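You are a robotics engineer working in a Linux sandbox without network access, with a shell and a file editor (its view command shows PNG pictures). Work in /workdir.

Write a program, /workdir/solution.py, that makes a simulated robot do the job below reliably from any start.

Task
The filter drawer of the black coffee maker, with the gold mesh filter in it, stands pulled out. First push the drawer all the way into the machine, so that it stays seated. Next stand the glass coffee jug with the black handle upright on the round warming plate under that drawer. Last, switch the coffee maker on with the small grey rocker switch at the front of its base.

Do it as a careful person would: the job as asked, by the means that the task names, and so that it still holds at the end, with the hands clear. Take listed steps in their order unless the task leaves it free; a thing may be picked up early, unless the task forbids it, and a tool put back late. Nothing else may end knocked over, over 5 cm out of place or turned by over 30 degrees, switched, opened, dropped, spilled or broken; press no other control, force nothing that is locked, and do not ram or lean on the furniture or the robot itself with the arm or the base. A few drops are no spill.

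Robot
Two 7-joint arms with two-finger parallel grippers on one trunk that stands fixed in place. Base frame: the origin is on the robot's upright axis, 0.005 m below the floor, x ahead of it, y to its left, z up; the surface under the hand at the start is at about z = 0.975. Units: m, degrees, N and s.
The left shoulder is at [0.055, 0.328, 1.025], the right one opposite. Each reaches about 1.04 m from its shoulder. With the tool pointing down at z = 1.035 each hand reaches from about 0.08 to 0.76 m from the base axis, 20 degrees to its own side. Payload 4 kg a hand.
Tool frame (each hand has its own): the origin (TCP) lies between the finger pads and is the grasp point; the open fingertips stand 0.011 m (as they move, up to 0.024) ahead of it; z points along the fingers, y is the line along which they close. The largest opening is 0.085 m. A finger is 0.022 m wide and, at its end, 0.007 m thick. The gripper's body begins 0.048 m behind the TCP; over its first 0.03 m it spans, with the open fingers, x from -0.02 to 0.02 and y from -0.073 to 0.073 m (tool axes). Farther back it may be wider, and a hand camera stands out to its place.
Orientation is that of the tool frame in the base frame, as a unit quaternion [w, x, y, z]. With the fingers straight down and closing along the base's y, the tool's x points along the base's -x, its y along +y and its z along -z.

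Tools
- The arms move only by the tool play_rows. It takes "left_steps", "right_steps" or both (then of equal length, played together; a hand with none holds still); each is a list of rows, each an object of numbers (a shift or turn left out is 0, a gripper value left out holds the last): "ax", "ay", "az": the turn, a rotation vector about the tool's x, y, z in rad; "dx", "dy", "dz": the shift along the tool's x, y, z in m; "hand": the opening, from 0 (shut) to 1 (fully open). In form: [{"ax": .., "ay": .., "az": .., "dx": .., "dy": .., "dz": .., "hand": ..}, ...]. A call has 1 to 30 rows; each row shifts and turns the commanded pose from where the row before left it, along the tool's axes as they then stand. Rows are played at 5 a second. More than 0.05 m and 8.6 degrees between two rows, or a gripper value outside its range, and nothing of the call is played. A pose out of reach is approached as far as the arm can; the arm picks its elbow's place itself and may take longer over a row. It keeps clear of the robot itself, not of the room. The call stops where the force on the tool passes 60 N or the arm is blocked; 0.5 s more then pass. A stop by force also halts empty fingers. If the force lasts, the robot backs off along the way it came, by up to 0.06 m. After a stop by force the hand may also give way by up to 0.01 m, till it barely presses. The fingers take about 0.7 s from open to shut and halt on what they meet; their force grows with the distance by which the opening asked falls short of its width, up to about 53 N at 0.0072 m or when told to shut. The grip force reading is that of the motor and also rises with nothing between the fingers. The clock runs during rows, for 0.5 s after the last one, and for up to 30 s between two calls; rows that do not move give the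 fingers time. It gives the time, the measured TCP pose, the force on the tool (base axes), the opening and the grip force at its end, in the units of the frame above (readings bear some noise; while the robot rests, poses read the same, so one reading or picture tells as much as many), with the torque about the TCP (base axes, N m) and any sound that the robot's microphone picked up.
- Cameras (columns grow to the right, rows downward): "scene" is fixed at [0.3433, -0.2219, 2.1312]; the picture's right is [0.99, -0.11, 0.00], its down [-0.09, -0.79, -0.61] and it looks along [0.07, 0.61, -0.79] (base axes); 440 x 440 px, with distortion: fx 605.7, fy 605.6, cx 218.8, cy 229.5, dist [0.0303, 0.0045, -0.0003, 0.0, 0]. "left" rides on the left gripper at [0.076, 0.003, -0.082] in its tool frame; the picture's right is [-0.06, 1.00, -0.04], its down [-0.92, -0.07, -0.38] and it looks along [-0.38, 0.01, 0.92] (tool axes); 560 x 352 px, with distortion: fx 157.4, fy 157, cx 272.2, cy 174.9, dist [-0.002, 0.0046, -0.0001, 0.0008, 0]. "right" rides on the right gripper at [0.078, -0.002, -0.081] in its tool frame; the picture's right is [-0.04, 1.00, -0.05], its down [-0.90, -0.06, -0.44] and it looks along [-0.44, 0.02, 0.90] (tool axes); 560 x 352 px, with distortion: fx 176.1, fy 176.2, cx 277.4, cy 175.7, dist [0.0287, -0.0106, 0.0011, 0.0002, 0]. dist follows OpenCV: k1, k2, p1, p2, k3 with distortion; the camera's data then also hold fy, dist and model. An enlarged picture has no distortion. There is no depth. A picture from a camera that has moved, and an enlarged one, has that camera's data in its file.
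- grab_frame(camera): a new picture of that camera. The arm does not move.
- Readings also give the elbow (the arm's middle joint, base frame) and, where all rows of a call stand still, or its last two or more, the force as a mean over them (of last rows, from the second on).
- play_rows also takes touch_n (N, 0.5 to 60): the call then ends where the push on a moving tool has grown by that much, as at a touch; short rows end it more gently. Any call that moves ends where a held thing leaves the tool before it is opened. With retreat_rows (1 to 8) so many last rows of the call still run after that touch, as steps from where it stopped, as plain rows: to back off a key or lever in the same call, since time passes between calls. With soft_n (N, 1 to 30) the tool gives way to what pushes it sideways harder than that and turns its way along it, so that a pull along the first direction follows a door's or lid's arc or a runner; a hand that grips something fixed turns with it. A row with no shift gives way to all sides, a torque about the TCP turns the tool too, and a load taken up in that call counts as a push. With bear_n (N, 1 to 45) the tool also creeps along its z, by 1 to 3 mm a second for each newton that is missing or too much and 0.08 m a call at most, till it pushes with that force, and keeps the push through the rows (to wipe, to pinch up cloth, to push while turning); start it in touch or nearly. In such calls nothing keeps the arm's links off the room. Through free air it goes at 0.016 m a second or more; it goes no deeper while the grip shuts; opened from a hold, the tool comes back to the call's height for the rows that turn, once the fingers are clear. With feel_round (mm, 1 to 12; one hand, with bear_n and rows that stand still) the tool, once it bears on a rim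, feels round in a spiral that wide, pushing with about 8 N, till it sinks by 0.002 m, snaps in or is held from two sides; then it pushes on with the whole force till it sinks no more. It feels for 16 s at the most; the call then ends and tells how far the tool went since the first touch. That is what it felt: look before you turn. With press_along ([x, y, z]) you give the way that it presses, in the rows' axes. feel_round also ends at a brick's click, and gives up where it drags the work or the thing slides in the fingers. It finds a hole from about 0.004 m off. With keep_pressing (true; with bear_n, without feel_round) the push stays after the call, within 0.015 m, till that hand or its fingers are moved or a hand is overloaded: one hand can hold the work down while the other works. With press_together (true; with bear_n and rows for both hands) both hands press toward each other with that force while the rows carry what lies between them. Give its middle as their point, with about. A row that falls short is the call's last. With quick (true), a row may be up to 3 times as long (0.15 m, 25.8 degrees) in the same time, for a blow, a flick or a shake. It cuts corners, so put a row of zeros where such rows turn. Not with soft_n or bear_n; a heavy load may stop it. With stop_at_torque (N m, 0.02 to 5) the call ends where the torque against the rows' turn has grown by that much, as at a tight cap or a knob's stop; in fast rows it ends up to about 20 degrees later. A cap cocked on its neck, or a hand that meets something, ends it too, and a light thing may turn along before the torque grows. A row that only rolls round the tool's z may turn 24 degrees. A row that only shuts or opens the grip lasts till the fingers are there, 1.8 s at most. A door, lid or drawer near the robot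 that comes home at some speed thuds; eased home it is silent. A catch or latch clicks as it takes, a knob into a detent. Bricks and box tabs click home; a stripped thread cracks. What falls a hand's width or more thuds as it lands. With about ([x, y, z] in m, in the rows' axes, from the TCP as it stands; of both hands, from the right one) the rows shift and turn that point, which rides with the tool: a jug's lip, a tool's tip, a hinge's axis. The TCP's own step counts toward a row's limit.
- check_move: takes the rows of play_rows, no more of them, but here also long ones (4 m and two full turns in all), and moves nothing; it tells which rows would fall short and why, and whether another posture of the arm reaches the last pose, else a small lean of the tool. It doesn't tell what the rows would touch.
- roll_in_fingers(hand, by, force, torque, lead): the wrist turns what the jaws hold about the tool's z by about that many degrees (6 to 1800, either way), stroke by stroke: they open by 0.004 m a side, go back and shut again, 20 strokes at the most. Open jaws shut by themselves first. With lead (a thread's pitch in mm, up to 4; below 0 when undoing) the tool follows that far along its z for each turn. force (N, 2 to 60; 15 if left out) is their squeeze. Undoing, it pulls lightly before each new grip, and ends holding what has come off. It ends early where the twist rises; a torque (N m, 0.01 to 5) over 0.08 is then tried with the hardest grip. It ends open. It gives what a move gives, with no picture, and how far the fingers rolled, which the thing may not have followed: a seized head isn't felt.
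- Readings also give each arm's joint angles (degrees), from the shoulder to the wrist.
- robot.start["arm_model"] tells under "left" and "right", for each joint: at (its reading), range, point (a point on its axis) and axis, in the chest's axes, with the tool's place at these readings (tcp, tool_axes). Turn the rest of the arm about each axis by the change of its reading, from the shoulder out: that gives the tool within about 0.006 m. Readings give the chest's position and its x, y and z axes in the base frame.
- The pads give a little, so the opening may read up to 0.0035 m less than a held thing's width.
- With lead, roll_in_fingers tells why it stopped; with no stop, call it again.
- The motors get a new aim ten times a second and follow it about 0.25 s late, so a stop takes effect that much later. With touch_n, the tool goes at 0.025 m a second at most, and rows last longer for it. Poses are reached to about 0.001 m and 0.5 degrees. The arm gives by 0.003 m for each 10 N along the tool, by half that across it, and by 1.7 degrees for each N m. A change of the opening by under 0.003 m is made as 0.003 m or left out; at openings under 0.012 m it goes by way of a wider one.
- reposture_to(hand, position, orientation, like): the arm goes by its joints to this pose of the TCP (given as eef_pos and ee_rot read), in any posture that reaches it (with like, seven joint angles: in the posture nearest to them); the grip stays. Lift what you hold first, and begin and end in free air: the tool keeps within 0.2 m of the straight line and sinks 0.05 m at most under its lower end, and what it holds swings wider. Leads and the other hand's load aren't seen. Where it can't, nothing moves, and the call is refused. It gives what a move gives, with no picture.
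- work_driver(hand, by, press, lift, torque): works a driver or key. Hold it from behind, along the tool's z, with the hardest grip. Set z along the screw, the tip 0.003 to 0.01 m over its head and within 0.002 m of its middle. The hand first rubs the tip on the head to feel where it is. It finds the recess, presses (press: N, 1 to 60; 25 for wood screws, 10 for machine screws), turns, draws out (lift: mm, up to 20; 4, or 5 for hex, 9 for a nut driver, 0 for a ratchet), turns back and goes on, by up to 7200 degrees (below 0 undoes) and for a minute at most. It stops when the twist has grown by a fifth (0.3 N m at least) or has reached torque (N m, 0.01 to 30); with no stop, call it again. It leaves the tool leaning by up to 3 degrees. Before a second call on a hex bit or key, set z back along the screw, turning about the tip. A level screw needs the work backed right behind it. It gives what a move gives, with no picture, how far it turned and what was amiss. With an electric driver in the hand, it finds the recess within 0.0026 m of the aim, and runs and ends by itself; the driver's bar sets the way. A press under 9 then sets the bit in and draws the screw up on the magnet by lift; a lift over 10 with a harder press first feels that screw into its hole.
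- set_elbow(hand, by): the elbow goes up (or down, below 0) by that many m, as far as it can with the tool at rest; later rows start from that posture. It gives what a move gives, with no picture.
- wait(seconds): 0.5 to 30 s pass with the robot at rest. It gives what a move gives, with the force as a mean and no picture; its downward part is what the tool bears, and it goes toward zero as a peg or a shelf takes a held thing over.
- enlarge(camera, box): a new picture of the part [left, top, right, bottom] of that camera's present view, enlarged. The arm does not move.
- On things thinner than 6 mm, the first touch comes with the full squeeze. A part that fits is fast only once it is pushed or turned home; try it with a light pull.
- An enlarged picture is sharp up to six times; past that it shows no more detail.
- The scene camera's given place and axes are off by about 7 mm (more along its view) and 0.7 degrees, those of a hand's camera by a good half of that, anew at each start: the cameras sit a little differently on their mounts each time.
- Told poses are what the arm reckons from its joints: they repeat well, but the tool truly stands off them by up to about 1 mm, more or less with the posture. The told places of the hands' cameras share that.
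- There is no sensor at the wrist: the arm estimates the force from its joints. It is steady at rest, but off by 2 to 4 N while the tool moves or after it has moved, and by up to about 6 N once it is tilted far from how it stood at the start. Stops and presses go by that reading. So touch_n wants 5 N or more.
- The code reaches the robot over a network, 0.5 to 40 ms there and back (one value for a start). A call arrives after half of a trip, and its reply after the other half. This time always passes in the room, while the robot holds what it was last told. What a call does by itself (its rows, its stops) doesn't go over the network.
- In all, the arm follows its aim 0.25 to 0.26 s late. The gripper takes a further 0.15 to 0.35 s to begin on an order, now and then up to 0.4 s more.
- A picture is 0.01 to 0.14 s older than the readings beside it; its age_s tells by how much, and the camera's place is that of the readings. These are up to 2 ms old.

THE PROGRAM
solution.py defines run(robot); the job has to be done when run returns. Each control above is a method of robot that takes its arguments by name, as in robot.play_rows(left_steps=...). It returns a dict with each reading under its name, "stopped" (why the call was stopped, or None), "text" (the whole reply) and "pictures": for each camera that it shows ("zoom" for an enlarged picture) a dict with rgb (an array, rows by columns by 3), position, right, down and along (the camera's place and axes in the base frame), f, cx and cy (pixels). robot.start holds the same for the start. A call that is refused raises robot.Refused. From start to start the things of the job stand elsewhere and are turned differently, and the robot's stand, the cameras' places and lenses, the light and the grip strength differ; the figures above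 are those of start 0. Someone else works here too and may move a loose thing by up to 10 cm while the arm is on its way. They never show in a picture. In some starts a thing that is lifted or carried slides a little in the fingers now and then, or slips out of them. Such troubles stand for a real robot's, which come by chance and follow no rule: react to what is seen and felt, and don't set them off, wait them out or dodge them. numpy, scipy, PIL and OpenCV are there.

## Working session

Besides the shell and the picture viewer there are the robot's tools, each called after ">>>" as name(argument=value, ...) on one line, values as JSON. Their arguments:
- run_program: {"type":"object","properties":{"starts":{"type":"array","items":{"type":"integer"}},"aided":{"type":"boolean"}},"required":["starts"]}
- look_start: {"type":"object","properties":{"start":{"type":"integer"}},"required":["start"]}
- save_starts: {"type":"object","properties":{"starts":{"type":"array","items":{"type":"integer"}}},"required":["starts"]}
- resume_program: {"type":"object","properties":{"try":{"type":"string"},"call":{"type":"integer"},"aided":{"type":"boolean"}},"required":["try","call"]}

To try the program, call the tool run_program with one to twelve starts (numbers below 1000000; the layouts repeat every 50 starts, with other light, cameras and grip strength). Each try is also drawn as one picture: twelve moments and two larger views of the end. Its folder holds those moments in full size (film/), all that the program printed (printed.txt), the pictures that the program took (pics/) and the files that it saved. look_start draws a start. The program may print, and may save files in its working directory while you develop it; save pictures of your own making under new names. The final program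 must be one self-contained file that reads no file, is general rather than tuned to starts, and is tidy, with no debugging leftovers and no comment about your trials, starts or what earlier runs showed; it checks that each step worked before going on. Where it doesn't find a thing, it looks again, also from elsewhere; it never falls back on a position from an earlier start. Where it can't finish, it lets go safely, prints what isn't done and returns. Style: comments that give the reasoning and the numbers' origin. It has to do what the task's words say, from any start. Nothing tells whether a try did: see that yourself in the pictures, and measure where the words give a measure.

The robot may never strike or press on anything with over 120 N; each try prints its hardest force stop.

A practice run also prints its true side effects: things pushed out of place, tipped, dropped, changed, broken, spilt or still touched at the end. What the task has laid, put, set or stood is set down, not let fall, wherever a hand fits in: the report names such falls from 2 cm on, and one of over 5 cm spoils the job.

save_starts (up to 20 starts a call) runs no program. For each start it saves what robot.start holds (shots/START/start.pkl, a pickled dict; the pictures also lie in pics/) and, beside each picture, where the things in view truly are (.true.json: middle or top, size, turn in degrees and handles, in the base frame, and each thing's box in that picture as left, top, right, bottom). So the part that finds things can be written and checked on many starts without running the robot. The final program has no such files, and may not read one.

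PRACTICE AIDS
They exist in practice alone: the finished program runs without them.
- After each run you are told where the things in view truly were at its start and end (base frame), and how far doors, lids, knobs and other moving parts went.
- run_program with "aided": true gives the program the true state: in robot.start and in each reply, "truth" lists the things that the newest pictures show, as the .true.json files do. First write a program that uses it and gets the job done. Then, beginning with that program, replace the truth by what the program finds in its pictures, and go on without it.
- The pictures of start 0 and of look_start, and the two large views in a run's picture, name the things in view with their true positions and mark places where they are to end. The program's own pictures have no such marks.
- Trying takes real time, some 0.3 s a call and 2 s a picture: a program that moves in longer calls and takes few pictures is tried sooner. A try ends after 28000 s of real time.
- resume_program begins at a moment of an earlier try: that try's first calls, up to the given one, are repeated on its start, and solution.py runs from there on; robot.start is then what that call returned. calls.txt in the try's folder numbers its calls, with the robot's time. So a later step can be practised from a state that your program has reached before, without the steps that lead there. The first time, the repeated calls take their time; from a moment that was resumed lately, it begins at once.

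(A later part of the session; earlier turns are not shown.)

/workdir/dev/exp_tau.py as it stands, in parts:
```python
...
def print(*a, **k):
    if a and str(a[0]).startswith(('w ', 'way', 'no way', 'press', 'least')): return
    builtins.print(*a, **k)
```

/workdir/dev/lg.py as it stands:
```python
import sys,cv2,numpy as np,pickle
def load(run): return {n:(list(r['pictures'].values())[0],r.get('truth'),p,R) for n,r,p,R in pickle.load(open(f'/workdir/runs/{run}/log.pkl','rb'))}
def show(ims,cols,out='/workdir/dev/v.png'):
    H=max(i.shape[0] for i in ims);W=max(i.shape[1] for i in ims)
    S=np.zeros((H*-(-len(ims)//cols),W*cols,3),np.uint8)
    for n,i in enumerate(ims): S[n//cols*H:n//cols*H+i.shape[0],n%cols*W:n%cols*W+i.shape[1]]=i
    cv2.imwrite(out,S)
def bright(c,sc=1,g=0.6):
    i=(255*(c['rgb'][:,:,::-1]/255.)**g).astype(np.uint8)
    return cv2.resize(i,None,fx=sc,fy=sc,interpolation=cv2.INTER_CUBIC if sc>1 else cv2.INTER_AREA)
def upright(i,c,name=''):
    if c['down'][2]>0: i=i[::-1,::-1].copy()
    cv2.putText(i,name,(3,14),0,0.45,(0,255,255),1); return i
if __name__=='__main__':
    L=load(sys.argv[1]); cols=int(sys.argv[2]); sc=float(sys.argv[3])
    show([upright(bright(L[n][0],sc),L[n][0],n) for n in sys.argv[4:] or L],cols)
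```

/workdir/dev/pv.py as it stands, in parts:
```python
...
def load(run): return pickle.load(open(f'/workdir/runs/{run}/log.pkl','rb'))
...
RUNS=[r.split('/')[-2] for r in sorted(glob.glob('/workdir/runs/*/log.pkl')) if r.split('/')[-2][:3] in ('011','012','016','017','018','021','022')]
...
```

```bash
cd /workdir; cat src/p4_job.py
```

```text
class Mishap(Exception):
    """A try at moving the jug went wrong in a way that can be made good."""


def grasp_at(position, yaw, pitch, thickness, cost):
    """A way to hold the jug: the hand's pose in the jug's frame, and the reverse."""
    hand = tool_pose(position, yaw, pitch)
    return SimpleNamespace(hand=hand, jug=inverse(hand), thickness=thickness, cost=cost)


def placing_grasps(scale):
    """On the handle's bend, which can't pivot between the pads as a straight bar can.

    Steeper than 58 degrees the hand would not pass under the drawer's handle.
    """
    return [grasp_at(scale * np.array((0.105, 0.0, 0.125)), 180, pitch,
                     2 * HANDLE_RADIUS * scale, 0.02 * (45 - pitch))
            for pitch in (45, 39, 30, 20)]


def turning_grasps(scale):
    """From above: on the handle's top bar or, where the hand has no room there, on the rim."""
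    bar = [grasp_at(scale * np.array((0.084, 0.0, 0.14)), yaw, pitch,
                    2 * HANDLE_RADIUS * scale, 0.02 * (90 - pitch))
           for yaw in (0, 180) for pitch in (90, 70, 55)]
    rim = [grasp_at(point, 30 * i + side, pitch, 0.007 * scale, 3.0 + 0.05 * (90 - pitch))
           for i, point in enumerate(scale * ring(0.057, JUG_HEIGHT + 0.002, 12)) if i
           for side in (-90, 90) for pitch in (90, 65, 45)]
    return bar + rim + placing_grasps(scale)


def squeezes(scale):
    """Ways to span the base's front edge, one fingertip on the base and one on the rocker."""
    found, spot = [], scale * np.array(ROCKER_SPOT)
    rolls = np.outer((-1, 1), range(50, 131, 10)).ravel()
    for yaw, pitch, roll in itertools.product(range(-8, 41, 8), (41, 47, 53, 59, 64), rolls):
        turn = Rotation.from_euler('ZYZ', (yaw, 90 + pitch, roll), degrees=True)
        across, closing, _ = turn.as_matrix().T
        closing = closing * np.sign(closing[2])         # from the lower finger to the upper
        leading = 0.011 * across * np.sign(across[0])   # the corner that meets the rocker
        hanging = -0.011 * across * np.sign(across[2])  # the corner that meets the base
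        opening = (scale * BASE[1][2] - (spot - leading + hanging)[2]) / closing[2]
        upper_tip = spot - leading + opening * closing
        inset = (upper_tip + hanging)[0] - scale * BASE[0][0]  # of the foothold from the edge
        if 0.008 < inset < 0.025 * scale and closing[0] > 0.6:
            found.append(SimpleNamespace(
                pose=pose_of(upper_tip, turn), closing=closing, opening=opening,
                least=opening - (inset - 0.003) / closing[0],
                cost=2 * closing[1] ** 2 + 1000 * max(0.012 - inset, 0.0)))
    return found


class Job:
    STEPS = ('shut the filter drawer', 'stand the jug on the warming plate',
             'switch the coffee maker on')
    OPENING = 0.05  # leaves 18 mm on each side of the handle
    LIFT = 0.012    # how high the jug's foot is carried over what it crosses
    # Headings of the jug's handle, where 180 is straight out: before the base, and on the
    # plate with their costs. Around 195 the handle hangs over the hand's way to the switch.
    ENTRIES = (180, 195, 210, 225)
    HEADINGS = {172: 0.3, 180: 0.3, 187: 1.0, 195: 4.0, 203: 1.0, 210: 0.0}

    def __init__(self, robot):
        self.arm, self.idle_arm = Arm(robot, 'left'), Arm(robot, 'right')
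        self.scene = Scene()
        self.done = 0
        self.hold = None  # the hand's pose in the frame of the jug that it holds
        self.dead_ends = []  # poses of the jug from which there was no way onto the plate
        self.trail = []   # the poses that the held jug has been carried through

    # ---- getting about and looking

    def routes(self):
        return Routes(self.arm, self.idle_arm, self.scene)

    def travel(self, *poses, **options):
        if not self.arm.move(*poses, **options):
            raise Mishap(self.arm.reply['stopped'])

    def go(self, plan):
        """Go along the way that plan() gives, to the end of its approach; None if there is none.

        Where the arm does not take the posture that was foreseen, the plan is made anew.
        """
        for _ in range(6):
            way, first = plan(), 1
            if way is None:
                break
            if way.swing:
                index, joints = way.swing
                self.travel(*way.poses[1:index])
                first = index + 1
                if not (self.arm.reposture(way.poses[index], joints)
                        and self.arm.reaches(way.poses[first:])):
                    continue
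            index, joints = way.arrival
            self.travel(*way.poses[first:index])
            if index is None or not self.arm.strayed(joints):
                return way
        return None

    def view(self, target, distance, yaw, dip):
        """Bring the camera as near to that view of the target as there is room for."""
        def viewpoint(way):
            far, aside, steeper = way.change
            heading = self.scene.yaw + yaw + aside
            eye = backed(tool_pose(target, heading, dip + steeper), distance + far)[:3]
            # 17 degrees above the tool's axis is the middle of what the fingers leave in view.
            pose = tool_pose(eye, heading, dip + steeper + 17)
            return np.r_[place(pose, -self.arm.camera), pose[3:]]

        changes = list(itertools.product((0.0, 0.05), (0, -15, 15, -30, 30), (0, -12, 12, -24)))
        def plan():
            routes = self.routes().branch('change', changes, lambda c: np.abs(c) @ (20, 0.04, 0.08))
            return routes.approach(viewpoint, self.arm.opening).best()

        if self.go(plan):
            self.arm.grip(FULL_OPENING)

    def press(self, direction, depth, force):
        """Push on by millimetres till the push has grown by that force, or to that depth."""
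        before = self.arm.read('contact_force')
        for _ in range(round(depth / 0.001)):
            going = self.arm.nudge(0.001 * np.asarray(direction))
            if not going or (before - self.arm.read('contact_force')) @ direction > force:
                return True
        return False

    def bear_down(self, free, force, floor):
        """Raise or lower the hand, not under the floor, till it bears down with that force.

        `free` is the force as it was read in free air.
        """
        for _ in range(20):
            missing = force - (self.arm.read('contact_force') - free)[2]
            # Reaching out like this the arm gives by 0.6 mm or more for each newton.
            sink = min(np.clip(4e-4 * missing, -0.005, 0.005), self.arm.pose[2] - floor)
            if abs(sink) < 0.001 or not self.arm.nudge((0, 0, -sink)):
                break

    def survey(self, inward):
        """Look ahead, or turned by so many degrees toward the robot's middle, from above the counter."""
        side = 1 if self.arm.side == 'left' else -1
        # The hand turns about its wrist, which so stays off a side wall that isn't known yet.
        goal = backed(tool_pose((0.11, 0.3 * side, 1.47), -inward * side, 42), -0.31)

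        def plan():
            # Straight up first: the fingers may begin beside the jug or in its mouth.
            routes = self.routes().extend(lambda way: raised(way.poses[0], 1.22), FULL_OPENING)
            swung = routes.swing(lambda way: goal, FULL_OPENING)
            routes.extend(lambda way: goal, FULL_OPENING).ways += swung.ways
            return routes.best()

        self.go(plan)
        return self.scene.find_machine(self.arm)

    def find_machine(self):
        for inward in (0, 0, 30, 30):
            if self.survey(inward):
                break
            self.arm, self.idle_arm = self.idle_arm, self.arm
        else:
            raise GiveUp('the coffee maker was not found')
        plate = self.scene.machine[:3]
        if np.linalg.norm(self.idle_arm.points[1] - plate) < np.linalg.norm(self.arm.points[1] - plate):
            self.arm, self.idle_arm = self.idle_arm, self.arm
            self.survey(0)

    def inspect_drawer(self):
        self.view(self.scene.point(-0.1, -0.02, 0.15), 0.4, 25, 28)
        self.scene.see_machine(self.arm)

    def find_jug(self):
        scene = self.scene
        guess = None if scene.jug is None else scene.jug[:3]
        scene.jug = None
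        if not scene.find_jug(self.arm):
            for x, yaw, dip in ((-0.28, 10, 68), (-0.12, 20, 45), (-0.38, 30, 70), (-0.25, 45, 55)):
                self.view(scene.point(x, -0.02, 0.08), 0.32, yaw, dip)
                if scene.find_jug(self.arm):
                    break
            else:
                raise GiveUp('the jug was not found standing upright')

    # ---- the drawer

    def pushing_pose(self, way, opening):
        """The shut fingertips on the front of the drawer when it is that far open.

        The fingers pass 4 mm over the drawer's handle, so they can't slip when they bear down.
        """
        scene = self.scene
        yaw, pitch = np.radians((way.yaw, way.pitch))
        (front, _, _), (bar_x, _, bar_z) = DRAWER_FRONT[0], np.mean(PULL, 0)
        # A little to the right, toward the middle of the machine's footprint.
        bar = scene.point(bar_x - opening, -0.012, bar_z)
        # 0.011 and 0.007 are a finger's half width and thickness, 0.0055 is the bar's radius.
        over_bar = bar + (0, 0, (0.011 + 0.0055 * scene.scale) / np.cos(pitch) + 0.004)
        ahead = (scene.scale * (front - bar_x) - 0.007 * np.sin(yaw)) / np.cos(yaw)
        reach = (ahead - 0.011 * np.sin(pitch)) / np.cos(pitch)
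        return backed(tool_pose(over_bar, scene.yaw + way.yaw, way.pitch), tip_reach(0.0) - reach)

    def plan_pushing(self):
        opening = self.scene.drawer
        routes = self.routes().branch('yaw', (0, 10, 20, 30), lambda yaw: 0.03 * yaw)
        routes = routes.branch('pitch', (45, 38, 30, 20), lambda pitch: 0.03 * abs(38 - pitch))
        routes = routes.approach(lambda way: backed(self.pushing_pose(way, opening), 0.06), 0.0)
        routes.extend(lambda way: self.pushing_pose(way, opening), 0.0, touching=True)
        self.scene.drawer = 0.0
        routes.extend(lambda way: self.pushing_pose(way, 0.0), 0.0, touching=True)
        self.scene.drawer = opening
        return routes.best()

    def push_drawer(self, way):
        arm, inward = self.arm, self.scene.inward
        self.travel(backed(self.pushing_pose(way, self.scene.drawer), 0.01), touch_n=10)
        free, seat = arm.read('contact_force'), self.pushing_pose(way, 0.0)
        for _ in range(50):
            push, left = (free - arm.read('contact_force')) @ inward, (seat - arm.pose)[:3] @ inward
            if left < 0.003 or push > 40:
                break
            balance = (0.28 * push + 0.5) / (0.02 + left)
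            self.bear_down(free, np.clip(min(balance, 5 * (push - 3)), 0, 35), seat[2] - 0.012)
            arm.nudge(0.004 * inward)
        self.press(inward, 0.012, 5.0)
        self.bear_down(free, 0, seat[2] - 0.012)
        arm.move(backed(shifted(arm.pose, (0, 0, 0.015)), 0.06), speed=0.05)

    def shut_drawer(self):
        self.inspect_drawer()
        for _ in range(3):
            self.arm.grip(0.0)
            way = self.go(self.plan_pushing)
            if way is None:
                raise GiveUp('the hand has no way to the drawer')
            self.push_drawer(way)
            self.inspect_drawer()
            if self.scene.drawer < 0.004:
                return
        raise GiveUp('the drawer does not stay shut')

    # ---- the jug

    def routes_to_jug(self, grasps):
        """Ways to take the jug with one of those grasps and to lift it."""
        def taking(way):
            return compose(way.jug, way.grasp.hand)

        routes = self.routes().branch('jug', [self.scene.jug])
        routes = routes.branch('grasp', grasps, lambda grasp: grasp.cost)
        routes = routes.approach(lambda way: backed(taking(way), 0.06), self.OPENING)
        routes.extend(taking, self.OPENING, touching=True).keep(200)
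        return self.carried(routes, lambda way: shifted(way.jug, (0, 0, self.LIFT)))

    def carried(self, routes, jug):
        return routes.extend(lambda way: compose(jug(way), way.grasp.hand), self.OPENING, carrying=True)

    def lifted_jug(self, spot, heading):
        return np.r_[self.scene.point(*spot) + (0, 0, self.LIFT), self.scene.yaw + heading, 0, 0]

    def placing_stations(self, way):
        """The jug's poses on its way in: low before the base, raised there, and over the plate."""
        x, y, z = self.scene.local(way.jug[:3])
        # At -0.18 the belly is still 2 cm before the base.
        return [self.lifted_jug((max(x, -0.22), np.clip(y, -0.05, 0.01), z), way.entry),
                self.lifted_jug((max(x, -0.18), 0, PLATE_Z), way.entry),
                self.lifted_jug((0, 0, PLATE_Z), way.heading)]

    def plan_placing(self):
        routes = self.routes_to_jug(placing_grasps(self.scene.scale)).branch('entry', self.ENTRIES)
        routes = routes.branch('heading', self.HEADINGS, self.HEADINGS.get)
        for i in range(3):
            self.carried(routes, lambda way: self.placing_stations(way)[i])
        return routes.best()

    def staging_poses(self):
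        """Lifted poses from which the jug could be put in, and what that would cost.

        They are found backward: by taking the jug off the plate in thought.
        """
        routes = self.routes().branch('heading', self.HEADINGS, self.HEADINGS.get)
        routes = routes.branch('grasp', placing_grasps(self.scene.scale), lambda grasp: grasp.cost)
        routes = routes.swing(
            lambda way: compose(self.lifted_jug((0, 0, PLATE_Z), way.heading), way.grasp.hand),
            self.OPENING, imagined=True).keep(40).branch('entry', self.ENTRIES)
        self.carried(routes, lambda way: self.lifted_jug((-0.18, 0, PLATE_Z), way.entry)).keep(60)
        routes = routes.branch('spot', list(itertools.product(
            (-0.18, -0.22, -0.27, -0.33), (-0.05, -0.02, 0.01), (0.0,))))
        for way in routes.ways:
            way.jug = shifted(self.lifted_jug(way.spot, way.entry), (0, 0, -self.LIFT))
        self.carried(routes, lambda way: self.placing_stations(way)[0])
        self.carried(routes, lambda way: shifted(way.jug, (0, 0, self.LIFT)))
        routes.extend(lambda way: backed(way.poses[-1], 0.07), self.OPENING, carrying=True)
        best = {}
        for way in routes.keep(None).ways:
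            if all(extent(difference(way.jug, jug), 0.015, 10) > 1 for jug in self.dead_ends):
                best.setdefault(way.entry, way)
        return {tuple(shifted(way.jug, (0, 0, self.LIFT))): way.cost for way in best.values()}

    def turning_stations(self, way):
        """The jug's poses: where it has room to turn, half turned, turned, and over its goal."""
        pivot = self.lifted_jug(way.pivot, 0)[:3]
        spin, spot = way.turn
        return [np.r_[position, way.jug[3] + part * spin, 0, 0] for position, part in
                ((pivot, 0.0), (pivot, 0.5), (pivot, 1.0), (pivot if spot is None else spot, 1.0))]

    def plan_turning(self):
        """Stand the jug where it can be put in from; failing that, turn it part of the way."""
        jug, stagings = self.scene.jug, self.staging_poses()
        routes = self.routes_to_jug(turning_grasps(self.scene.scale)).branch('turn', [(0.0, None)])
        routes = routes.branch('pivot', ((-0.27, -0.05, 0), (-0.27, 0, 0), (-0.35, -0.03, 0), (-0.2, -0.03, 0)))
        self.carried(routes, lambda way: self.turning_stations(way)[0]).keep(300)
        for rest in (0, 50, 110):
            turns = {}
            for staging, cost in stagings.items():
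                short = wrap(staging[3] - jug[3])
                for whole in (short, short - np.copysign(360, short)):
                    if abs(whole) >= 1.3 * rest:
                        spin = whole - np.copysign(rest, whole)
                        turns.setdefault((spin, None if rest else staging[:3]), 2 * cost)
            turned = routes.branch('turn', turns, turns.get)
            for i in (1, 2, 3):
                self.carried(turned, lambda way: self.turning_stations(way)[i])
            way = turned.extend(lambda way: backed(way.poses[-1], 0.05), self.OPENING, carrying=True).best()
            if way is not None:
                return way
        return None

    def take_jug(self, way):
        scene, arm = self.scene, self.arm
        if not scene.see_jug(arm):
            raise Mishap('the jug has been moved')
        self.trail = [scene.jug]
        self.travel(compose(scene.jug, way.grasp.hand), touch_n=10)
        arm.grip(0.0)
        if abs(arm.opening - way.grasp.thickness) > 0.004:
            raise Mishap('the fingers missed the jug')
        self.hold = way.grasp.hand
        self.carry(shifted(scene.jug, (0, 0, self.LIFT)))
        self.check_hold()

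    def carry(self, jug, **options):
        self.travel(compose(jug, self.hold), speed=0.08, **options)
        self.trail.append(jug)

    def check_hold(self):
        self.scene.jug = compose(self.arm.pose, inverse(self.hold))
        if self.scene.see_held_jug(self.arm):
            self.hold = compose(inverse(self.scene.jug), self.arm.pose)

    def set_down(self):
        if self.arm.nudge((0, 0, 0.005 - self.LIFT), speed=0.01, touch_n=7):
            self.press((0, 0, -1), 0.012, 3.5)
        self.scene.jug = compose(self.arm.pose, inverse(self.hold))

    def release(self):
        self.arm.grip(self.OPENING)
        self.hold, self.trail = None, []
        self.arm.move(backed(self.arm.pose, 0.06), speed=0.08)

    def place_jug(self, way):
        self.take_jug(way)
        before, raised, over = self.placing_stations(way)
        self.carry(before)
        self.carry(raised)
        self.check_hold()
        self.carry(raised)
        self.carry(over, touch_n=8)

    def turn_jug(self, way):
        self.take_jug(way)
        for station in self.turning_stations(way):
            self.carry(station)
        self.check_hold()
        self.carry(station)

    def let_go(self):
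        """End a hold safely: the jug goes back the way it came and is set down."""
        if self.hold is not None and self.arm.opening > 0.003:
            self.arm.move(*(compose(jug, self.hold) for jug in self.trail[:0:-1]), speed=0.08)
            self.set_down()
        if self.trail:
            self.release()

    def jug_on_plate(self):
        x, y, z = self.scene.local(self.scene.jug[:3])
        return np.hypot(x, y) < 0.012 and z > PLATE_Z / 2

    def stand_jug(self):
        for _ in range(6):
            self.find_jug()
            if self.jug_on_plate():
                return
            try:
                self.arm.grip(self.OPENING)
                way = self.go(self.plan_placing)
                if way is not None:
                    self.place_jug(way)
                else:
                    self.dead_ends.append(self.scene.jug)
                    way = self.go(self.plan_turning)
                    if way is None:
                        raise GiveUp('the hand has no way to take the jug')
                    self.turn_jug(way)
                self.set_down()
                self.release()
            except Mishap as mishap:
                print(f'Trying again: {mishap}')
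                self.let_go()
        raise GiveUp('the jug could not be brought onto the plate')

    # ---- the switch

    def inspect_switch(self):
        self.view(self.scene.point(-0.09, -0.01, 0.04), 0.25, 20, 38)
        self.scene.see_switch(self.arm)

    def squeezing_pose(self, way, wider, height=0.0):
        """The upper fingertip that high over its foothold, the lower one that far off the rocker."""
        squeeze = way.squeeze
        opening = squeeze.opening + wider
        pose = shifted(squeeze.pose, (0, 0, height) - squeeze.closing * opening / 2)
        return compose(self.scene.machine, backed(pose, tip_reach(opening)))

    def plan_switching(self):
        routes = self.routes().branch('squeeze', squeezes(self.scene.scale), lambda option: option.cost)
        routes = routes.approach(lambda way: backed(self.squeezing_pose(way, 0.008, 0.005), 0.07), 0.04)
        return routes.extend(lambda way: self.squeezing_pose(way, 0.008), 0.04, touching=True).best()

    def squeeze_rocker(self, way):
        """Press the rocker by closing the fingers, while the upper one pins the machine down."""
        arm, contact = self.arm, way.squeeze.opening
        closing = rotation(self.scene.machine).apply(way.squeeze.closing)
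        for _ in range(2):
            self.travel(self.squeezing_pose(way, 0.008, 0.005), touch_n=10)
        free, floor = arm.read('contact_force'), arm.pose[2] - 0.014
        for wider in (0.004, 0.0, -0.004, -0.008, -0.012):
            self.bear_down(free, 24, floor)
            before = arm.opening
            if arm.read('grip_force') < 45:
                arm.grip(max(contact + wider, way.squeeze.least))
            if arm.opening < contact - 0.007:
                break
            pose = shifted(arm.pose, closing * (before - arm.opening) / 2)
            fingers = rotation(pose).apply((0, 0, 1))
            rock = np.cross(fingers, closing) * 1.5 * (wider < 0)
            lever = closing * arm.opening / 2 + fingers * tip_reach(arm.opening)
            arm.move(changed(pose, np.r_[np.cross(lever, np.radians(rock)), rock]))
        self.bear_down(free, 0, floor)
        arm.move(backed(arm.pose, 0.06))

    def switch_on(self):
        self.inspect_switch()
        for _ in range(3):
            self.arm.grip(0.04)
            way = self.go(self.plan_switching)
            if way is None:
                raise GiveUp('the hand has no way to the switch')
            self.arm.grip(way.squeeze.opening + 0.008)
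            self.scene.see_switch(self.arm)
            self.squeeze_rocker(way)
            self.inspect_switch()
            if self.scene.rocker > 8:
                return
        raise GiveUp('the rocker does not go over')


def run(robot):
    job = Job(robot)
    try:
        job.find_machine()
        for step in (job.shut_drawer, job.stand_jug, job.switch_on):
            step()
            job.done += 1
    except (GiveUp, Mishap, robot.Refused) as reason:
        job.let_go()
        print(f'Not done: {"; ".join(job.STEPS[job.done:])} ({reason}).')
```

```bash
cd /workdir; cat dev/pv.py; echo ------; cat dev/t_machine.py; echo ------; cat dev/aided_scene.py; echo -----; cat dev/mk_aided.sh
```

```text
"""Perception bench on logged pictures."""
import sys,pickle,types,glob,cv2,numpy as np,warnings,time
sys.path.insert(0,'/workdir/dev')
from lg import show,bright,upright
from types import SimpleNamespace as NS
np.set_printoptions(precision=2,suppress=True,linewidth=200)
S=types.ModuleType('S')
for f in ('p0_head','p1_geom','p2_arm','p3_sight'): exec(compile(open(f'/workdir/src/{f}.py').read(),f'/workdir/src/{f}.py','exec'),S.__dict__)
a=open('/workdir/dev/aided_scene.py').read(); exec(a[a.index('def true_state'):a.index('class Scene')])
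def load(run): return pickle.load(open(f'/workdir/runs/{run}/log.pkl','rb'))
def picture(D,l):
    arm=NS(lens=D['start']['pictures'][l['side']],side=l['side'],pose=l['pose'],opening=l['opening'],robot=NS(enlarge=lambda **k:{'pictures':{'zoom':l['pic']}}))
    return S.Picture(arm)
def set_truth(E,l,sd=0.0):
    m,k,d,j,r=true_state(l['T']); E.assume('machine',S.shifted(m,(0,0,-0.975*k)),np.array((1,1,1,200,0,0))*sd); E.assume('scale',k,2*sd); E.assume('drawer',d,0); E.assume('rocker',r,0)
    E.assume('jug',S.shifted(j,(0,0,-m[2])),np.array((1,1,0,600,0,0))*sd)
def overlay(E,P,parts,sc=2,name='',marks=None,g=0.55):
    M=E.marks(P,parts) if marks is None else marks; im=bright(P.data,sc,g)
    if marks is None or 'pads' not in parts:
        nan=cv2.resize(np.isnan(M.level).astype(np.uint8),im.shape[1::-1],interpolation=0); cv2.drawContours(im,cv2.findContours(nan,cv2.RETR_LIST,1)[0],-1,(255,120,0),1)
    for i,(p,s) in enumerate(zip(P.pixels(P.data,M.points),M.shades)):
        c={-1:(0,255,0),0:(0,255,255),1:(255,0,255)}[s]
        if hasattr(M,'met') and M.met[i]<0.5: c=(0,0,255)
        cv2.circle(im,tuple(int(v) for v in ((p+0.5)*sc-0.5)*16),14,c,-1,cv2.LINE_AA,4)
    return upright(im,P.data,name)
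RUNS=[r.split('/')[-2] for r in sorted(glob.glob('/workdir/runs/*/log.pkl')) if r.split('/')[-2][:3] in ('011','012','016','017','018','021','022')]
def calibrated(D):
    E=S.Estimate()
    for l in [l for l in D['log'] if l['name']=='pads' and l['opening']>0.08][:3]: E.fit(picture(D,l),['pads'])
    return E
def truth_sheet(items,cols=2,sc=1.4,parts=('machine','drawer','rocker','jug')):
    ims=[]
    for r,name,n in items:
        D=load(r); E=calibrated(D); l=[l for l in D['log'] if l['name']==name][n]; set_truth(E,l); ims.append(overlay(E,picture(D,l),parts,sc,f'{r} {name}'))
    show(ims,cols)
def ba_sheet(items,cols=2,sc=1.4):
    import ba; ba.build(); mounts=pickle.load(open('/workdir/dev/mounts.pkl','rb')); ims=[]
    for r,name,n in items:
        D=load(r); E=S.Estimate(); E.values[:12]=mounts[r.split('_')[1]]; l=[l for l in D['log'] if l['name']==name][n]; set_truth(E,l); ims.append(overlay(E,picture(D,l),ba.parts_of(l),sc,f'{r} {name}'))
    show(ims,cols)
------
from pv import *
def err(sc,l):
    m,k,d,j,r=true_state(l['T']); e=S.place(S.inverse(m),sc.point(-0.09,0,0.04))-k*np.array((-0.09,0,0.04))
    return '%s %.1f k%.1f d%.1f'%((e*1e3).round(1),sc.yaw-m[3],(sc.scale-k)*100,(sc.drawer-d)*1e3)
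def one(r):
    L=(D:=load(r))['log']; sc=S.Scene(); t=time.time(); out=[r[4:]]
    i0=max(i for i,l in enumerate(L) if l['name']=='survey')
    for i in {0,i0}:
        sc.estimate.fit(picture(D,L[i+3]),['pads']); M=sc.spot_machine(picture(D,L[i])); out+=['%.2f'%S.share(M,*S.MACHINE_PARTS),err(sc,L[i])]
    for n,l in enumerate(L[i0+1:i0+7]):
        M=sc.estimate.fit(picture(D,l),['pads'] if l['name']=='pads' else S.MACHINE_PARTS)
        out+=['%.2f'%S.share(M,*S.MACHINE_PARTS)] if l['name']!='pads' else [err(sc,l)]
    return ' '.join(out+['%.0fs'%(time.time()-t)])
if __name__=='__main__':
    from multiprocessing import Pool
    with Pool(2) as p:
        for o in p.imap(one,list({r.split('_')[1]:r for r in RUNS}.values())): print(o)
------

import pickle, time
np.set_printoptions(precision=3, suppress=True, linewidth=200)
LOG = []
def true_state(T):
    dr = T['filter drawer']; c = T['coffee carafe']
    a = -np.array(dr['axis']); a /= np.linalg.norm(a)
    k = dr['shut_open'][1] / 0.133
    if 'warming plate' in T:
        k = (dr['handles'][0][2] - T['warming plate']['top'][2]) / 0.235
    o = np.array(dr['handles'][0]) + a * (dr['now'] + 0.108 * k); o[2] -= 0.278 * k
    h = c['yaw'] - 90; d = np.array([np.cos(np.radians(h)), np.sin(np.radians(h)), 0])
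    jug = np.r_[(np.array(c['centre']) - 0.0235 * k * d)[:2], c['foot_top_z'][0], h, 0, 0]
    sw = T.get('coffee maker switch', {'now': -12})['now']
    return np.r_[o, np.degrees(np.arctan2(a[1], a[0])), 0, 0], k, dr['now'] / k, jug, sw

class Scene:
    def __init__(s): s.machine = np.zeros(6); s.jug = None; s.T = {}; s.rocker = -12
    @property
    def yaw(s): return s.machine[3]
    @property
    def inward(s): return rotation(s.machine).apply((1, 0, 0))
    def point(s, *p): return place(s.machine, s.scale * np.array(p, float))
    def local(s, p): return place(inverse(s.machine), p) / s.scale
    def obstacles(s):
        if not s.machine.any(): return np.array(UNSEEN)
        out = np.array(((s.drawer, 0, 0), (0, 0, 0)))
        boxes = [BASE, COLUMN, TANK, HEAD, DRAWER_FRONT - out, PULL - out, *KITCHEN]
        return s.scale * np.array(boxes + [JUG_ZONE] * (s.jug is None))
    def jug_obstacle(s):
        if s.jug is None: return np.zeros((0, 4))
        b = jug_balls(s.scale); return np.c_[place(s.jug, b[:, :3]), b[:, 3]]
    def shot(s, arm, name, pts=None):
        c0 = arm.robot.start['pictures'][arm.side]
        if not hasattr(arm.robot, 'enlarge'): s.T = arm.robot.truth(); return
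        p0 = pose_of(arm.robot.start[arm.side + '_eef_pos'], Rotation.from_quat(np.roll(arm.robot.start[arm.side + '_ee_rot'], -1)))
        box = [0, 0, 560, 352]
        if pts is not None:
            d = (place(p0, place(inverse(arm.pose), pts)) - c0['position']) @ np.array([c0['right'], c0['down'], c0['along']]).T
            uv = np.clip(c0['f'] * d[:, :2] / np.maximum(d[:, 2:], 0.01) + (c0['cx'], c0['cy']), 0, (560, 352))
            sz = np.array((560, 352)); sc = np.clip((np.ptp(uv, axis=0) / sz).max() * 1.1, 1 / 6, 1)
            lo = np.clip((uv.min(0) + uv.max(0)) / 2 - sc * sz / 2, 0, sz - sc * sz)
            box = [int(v) for v in np.r_[lo, lo + sc * sz]]
        r = arm.robot.enlarge(camera=arm.side, box=box)
        if not s.T: s.T = {t['name']: t for t in arm.robot.start['truth']}
        seen = {t['name']: t for t in r['truth']}; s.T.update(seen)
        LOG.append(dict(name=name, side=arm.side, pic=r['pictures']['zoom'], pose=arm.pose, opening=arm.opening, T=dict(s.T), seen=list(seen), box=box))
    def corners(s, box, pad=0.012): return s.point(*[c for c in itertools.product(*(np.array(box) + ((-pad,), (pad,))).T)])
    def set_machine(s): s.machine, s.scale, s.drawer, _, s.rocker = true_state(s.T)
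    def pads(s, arm):
        w = arm.opening; t = tip_reach(w)
        s.shot(arm, 'pads', place(arm.pose, list(itertools.product((-0.015, 0.015), (-w / 2 - 0.015, w / 2 + 0.015), (t - 0.04, t + 0.006)))))
    def find_machine(s, arm):
        s.shot(arm, 'survey'); s.set_machine(); s.see_machine(arm); return True
    def see_machine(s, arm):
        s.shot(arm, 'base', s.corners(((-0.1, -0.158, 0), (0.08, 0.078, 0.043))))
        s.shot(arm, 'drawer', s.corners(((-0.115 - s.drawer, -0.08, 0.233), (-0.08, 0.078, 0.34))))
        s.pads(arm); s.set_machine()
    def jugshot(s, arm, name):
        b = s.jug_obstacle(); s.shot(arm, name, np.r_[b[:, :3], place(s.jug, ring(0.07, 0.0, 8)), place(s.jug, ring(0.075, 0.15, 8))])
    def find_jug(s, arm):
        if not getattr(s, 'viewed', False): s.shot(arm, 'jug_any'); s.viewed = True; j = true_state(s.T)[3]
        else: s.shot(arm, 'jug_search'); s.viewed = False; j = true_state(s.T)[3]
        if s.viewed and s.local(j[:3])[2] < 0.02 and not getattr(s, 'known', False): return False
        s.known = True; s.viewed = False
        s.jug = j; s.jugshot(arm, 'jug_zoom'); return True
    def see_jug(s, arm):
        s.jugshot(arm, 'jug_near'); j = true_state(s.T)[3]
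        ok = extent(difference(j, s.jug), 0.01, 8) < 1; s.jug = j
        if not ok: s.known = False
        return ok
    def see_held_jug(s, arm):
        s.jugshot(arm, 'jug_held'); s.pads(arm); c = s.T['coffee carafe']
        if LOG: print('w %.1f %.0fN tilt' % (1e3 * arm.opening, arm.read('grip_force')), c['tilt'], 'z %.0f' % (1e3 * (c['foot_top_z'][0] - s.machine[2])), end='; ')
        return False
    def see_switch(s, arm):
        s.shot(arm, 'sw_full')
        s.shot(arm, 'sw_base', s.corners(((-0.1, -0.158, 0), (0.0, 0.078, 0.043))))
        s.shot(arm, 'switch', s.corners(((-0.1, -0.06, 0), (-0.09, 0.02, 0.043)), 0.005)); s.set_machine()

_press = Job.press
def press(self, direction, depth, force):
    before = self.arm.read('contact_force'); F = []
    for _ in range(round(depth / 0.001)):
        going = self.arm.nudge(0.001 * np.asarray(direction)); F.append((before - self.arm.read('contact_force')) @ direction)
        if not going or F[-1] > force: break
    if hasattr(self.arm.robot, 'enlarge'): print('press', len(F), np.round(F[-7 if direction[2] > 0.1 else -3:], 1))
    return F[-1] > force
Job.press = press
_best = Routes.best
def best(self):
    self.keep(25); w = _best(self)
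    if w is None: print('no way', len(self.ways), end='; '); return w
    i = [x is w for x in self.ways].index(True)
    d = {k: v for k, v in vars(w).items() if k in ('change', 'yaw', 'pitch', 'entry', 'heading')}
    if hasattr(w, 'turn'): d['spot'] = w.turn[1] or self.scene.point(*w.pivot); w.spin = w.turn[0]
    if hasattr(w, 'grasp'): d['g'] = (round(w.grasp.thickness * 1000), round(w.grasp.hand[3]), round(wrap(w.grasp.hand[5] - 90).item()))
    if hasattr(w, 'squeeze'): d['g'] = (np.round(w.squeeze.pose[3:]), w.squeeze.closing.round(2), round(w.squeeze.opening * 1e3))
    if hasattr(w, 'spin'): d['spin'] = round(float(w.spin))
    if 'spot' in d: d['spot'] = self.scene.local(d['spot'])[:2]; d['to'] = round(float((w.jug[3] + w.spin - self.scene.yaw) % 360))
    if i or w.cost > 2 or 'g' in d: print('way', i, '%.1f' % w.cost, 'swing' if w.swing else '', *d.values())
    return w
Routes.best = best
GAPS = []; TR = []
_play = Arm.play
def play(self, rows, **o):
    q0, pose0 = self.joints, self.pose
    r = _play(self, rows, **o); sc = JOB[0].scene
    if not r: print('STOP', self.reply['stopped'][:90])
    if sc.machine.any() and LOG:
        TR.append(dict(pose=self.pose, q=self.joints, q0=q0, pose0=pose0, F=self.read('contact_force'), M=self.read('wrist_torque'), w=self.opening, gf=self.read('grip_force'), rows=rows, heard=self.reply.get('heard'), clock=self.reply['clock'], T={t['name']: t for t in self.reply['truth'] if 'coffee' in t['name'] or 'drawer' in t['name']}))
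        b = self.balls(self.joints[None], np.zeros((0, 4)))[0]; b[:, :3] = place(inverse(sc.machine), b[:, :3])
        GAPS.append(box_gaps(b, sc.scale * np.array(KITCHEN)).min() + 0.015)
    return r
Arm.play = play
JOB = []
_init = Job.__init__
def init(self, robot): _init(self, robot); JOB[:] = [self]
Job.__init__ = init
_run = run
def run(robot):
    try: _run(robot)
    finally:
        if GAPS: print('least link gap %.3f' % min(GAPS))
        if LOG: pickle.dump(dict(start=robot.start, log=LOG, tr=TR), open('log.pkl', 'wb'))
-----
#!/bin/bash
cd /workdir; cat src/p0_head.py src/p1_geom.py src/p2_arm.py src/p4_job.py dev/aided_scene.py "$@" > solution.py
```

```bash
cd /workdir/dev; cat lg.py; cat > /tmp/a.py <<'E'
import sys; sys.path.insert(0,'/workdir/dev')
from pv import *
rs=list({r.split('_')[1]:r for r in RUNS}.values()); print(rs)
ims=[]
for r in rs[:12]:
    D=load(r); l=[l for l in D['log'] if l['name']=='survey'][0]
    ims.append(upright(bright(l['pic'],0.9,0.6),l['pic'],r))
show(ims,3)
E
OMP_NUM_THREADS=1 python3 /tmp/a.py
```

```text
import sys,cv2,numpy as np,pickle
def load(run): return {n:(list(r['pictures'].values())[0],r.get('truth'),p,R) for n,r,p,R in pickle.load(open(f'/workdir/runs/{run}/log.pkl','rb'))}
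def show(ims,cols,out='/workdir/dev/v.png'):
    H=max(i.shape[0] for i in ims);W=max(i.shape[1] for i in ims)
    S=np.zeros((H*-(-len(ims)//cols),W*cols,3),np.uint8)
    for n,i in enumerate(ims): S[n//cols*H:n//cols*H+i.shape[0],n%cols*W:n%cols*W+i.shape[1]]=i
    cv2.imwrite(out,S)
def bright(c,sc=1,g=0.6):
    i=(255*(c['rgb'][:,:,::-1]/255.)**g).astype(np.uint8)
    return cv2.resize(i,None,fx=sc,fy=sc,interpolation=cv2.INTER_CUBIC if sc>1 else cv2.INTER_AREA)
def upright(i,c,name=''):
    if c['down'][2]>0: i=i[::-1,::-1].copy()
    cv2.putText(i,name,(3,14),0,0.45,(0,255,255),1); return i
if __name__=='__main__':
    L=load(sys.argv[1]); cols=int(sys.argv[2]); sc=float(sys.argv[3])
    show([upright(bright(L[n][0],sc),L[n][0],n) for n in sys.argv[4:] or L],cols)
['018_start0', '022_start37', '011_start39', '012_start12', '022_start13', '021_start27', '012_start34', '012_start5', '017_start15', '017_start18', '017_start31', '017_start63', '017_start8', '022_start1', '022_start19', '022_start24', '022_start6']
```

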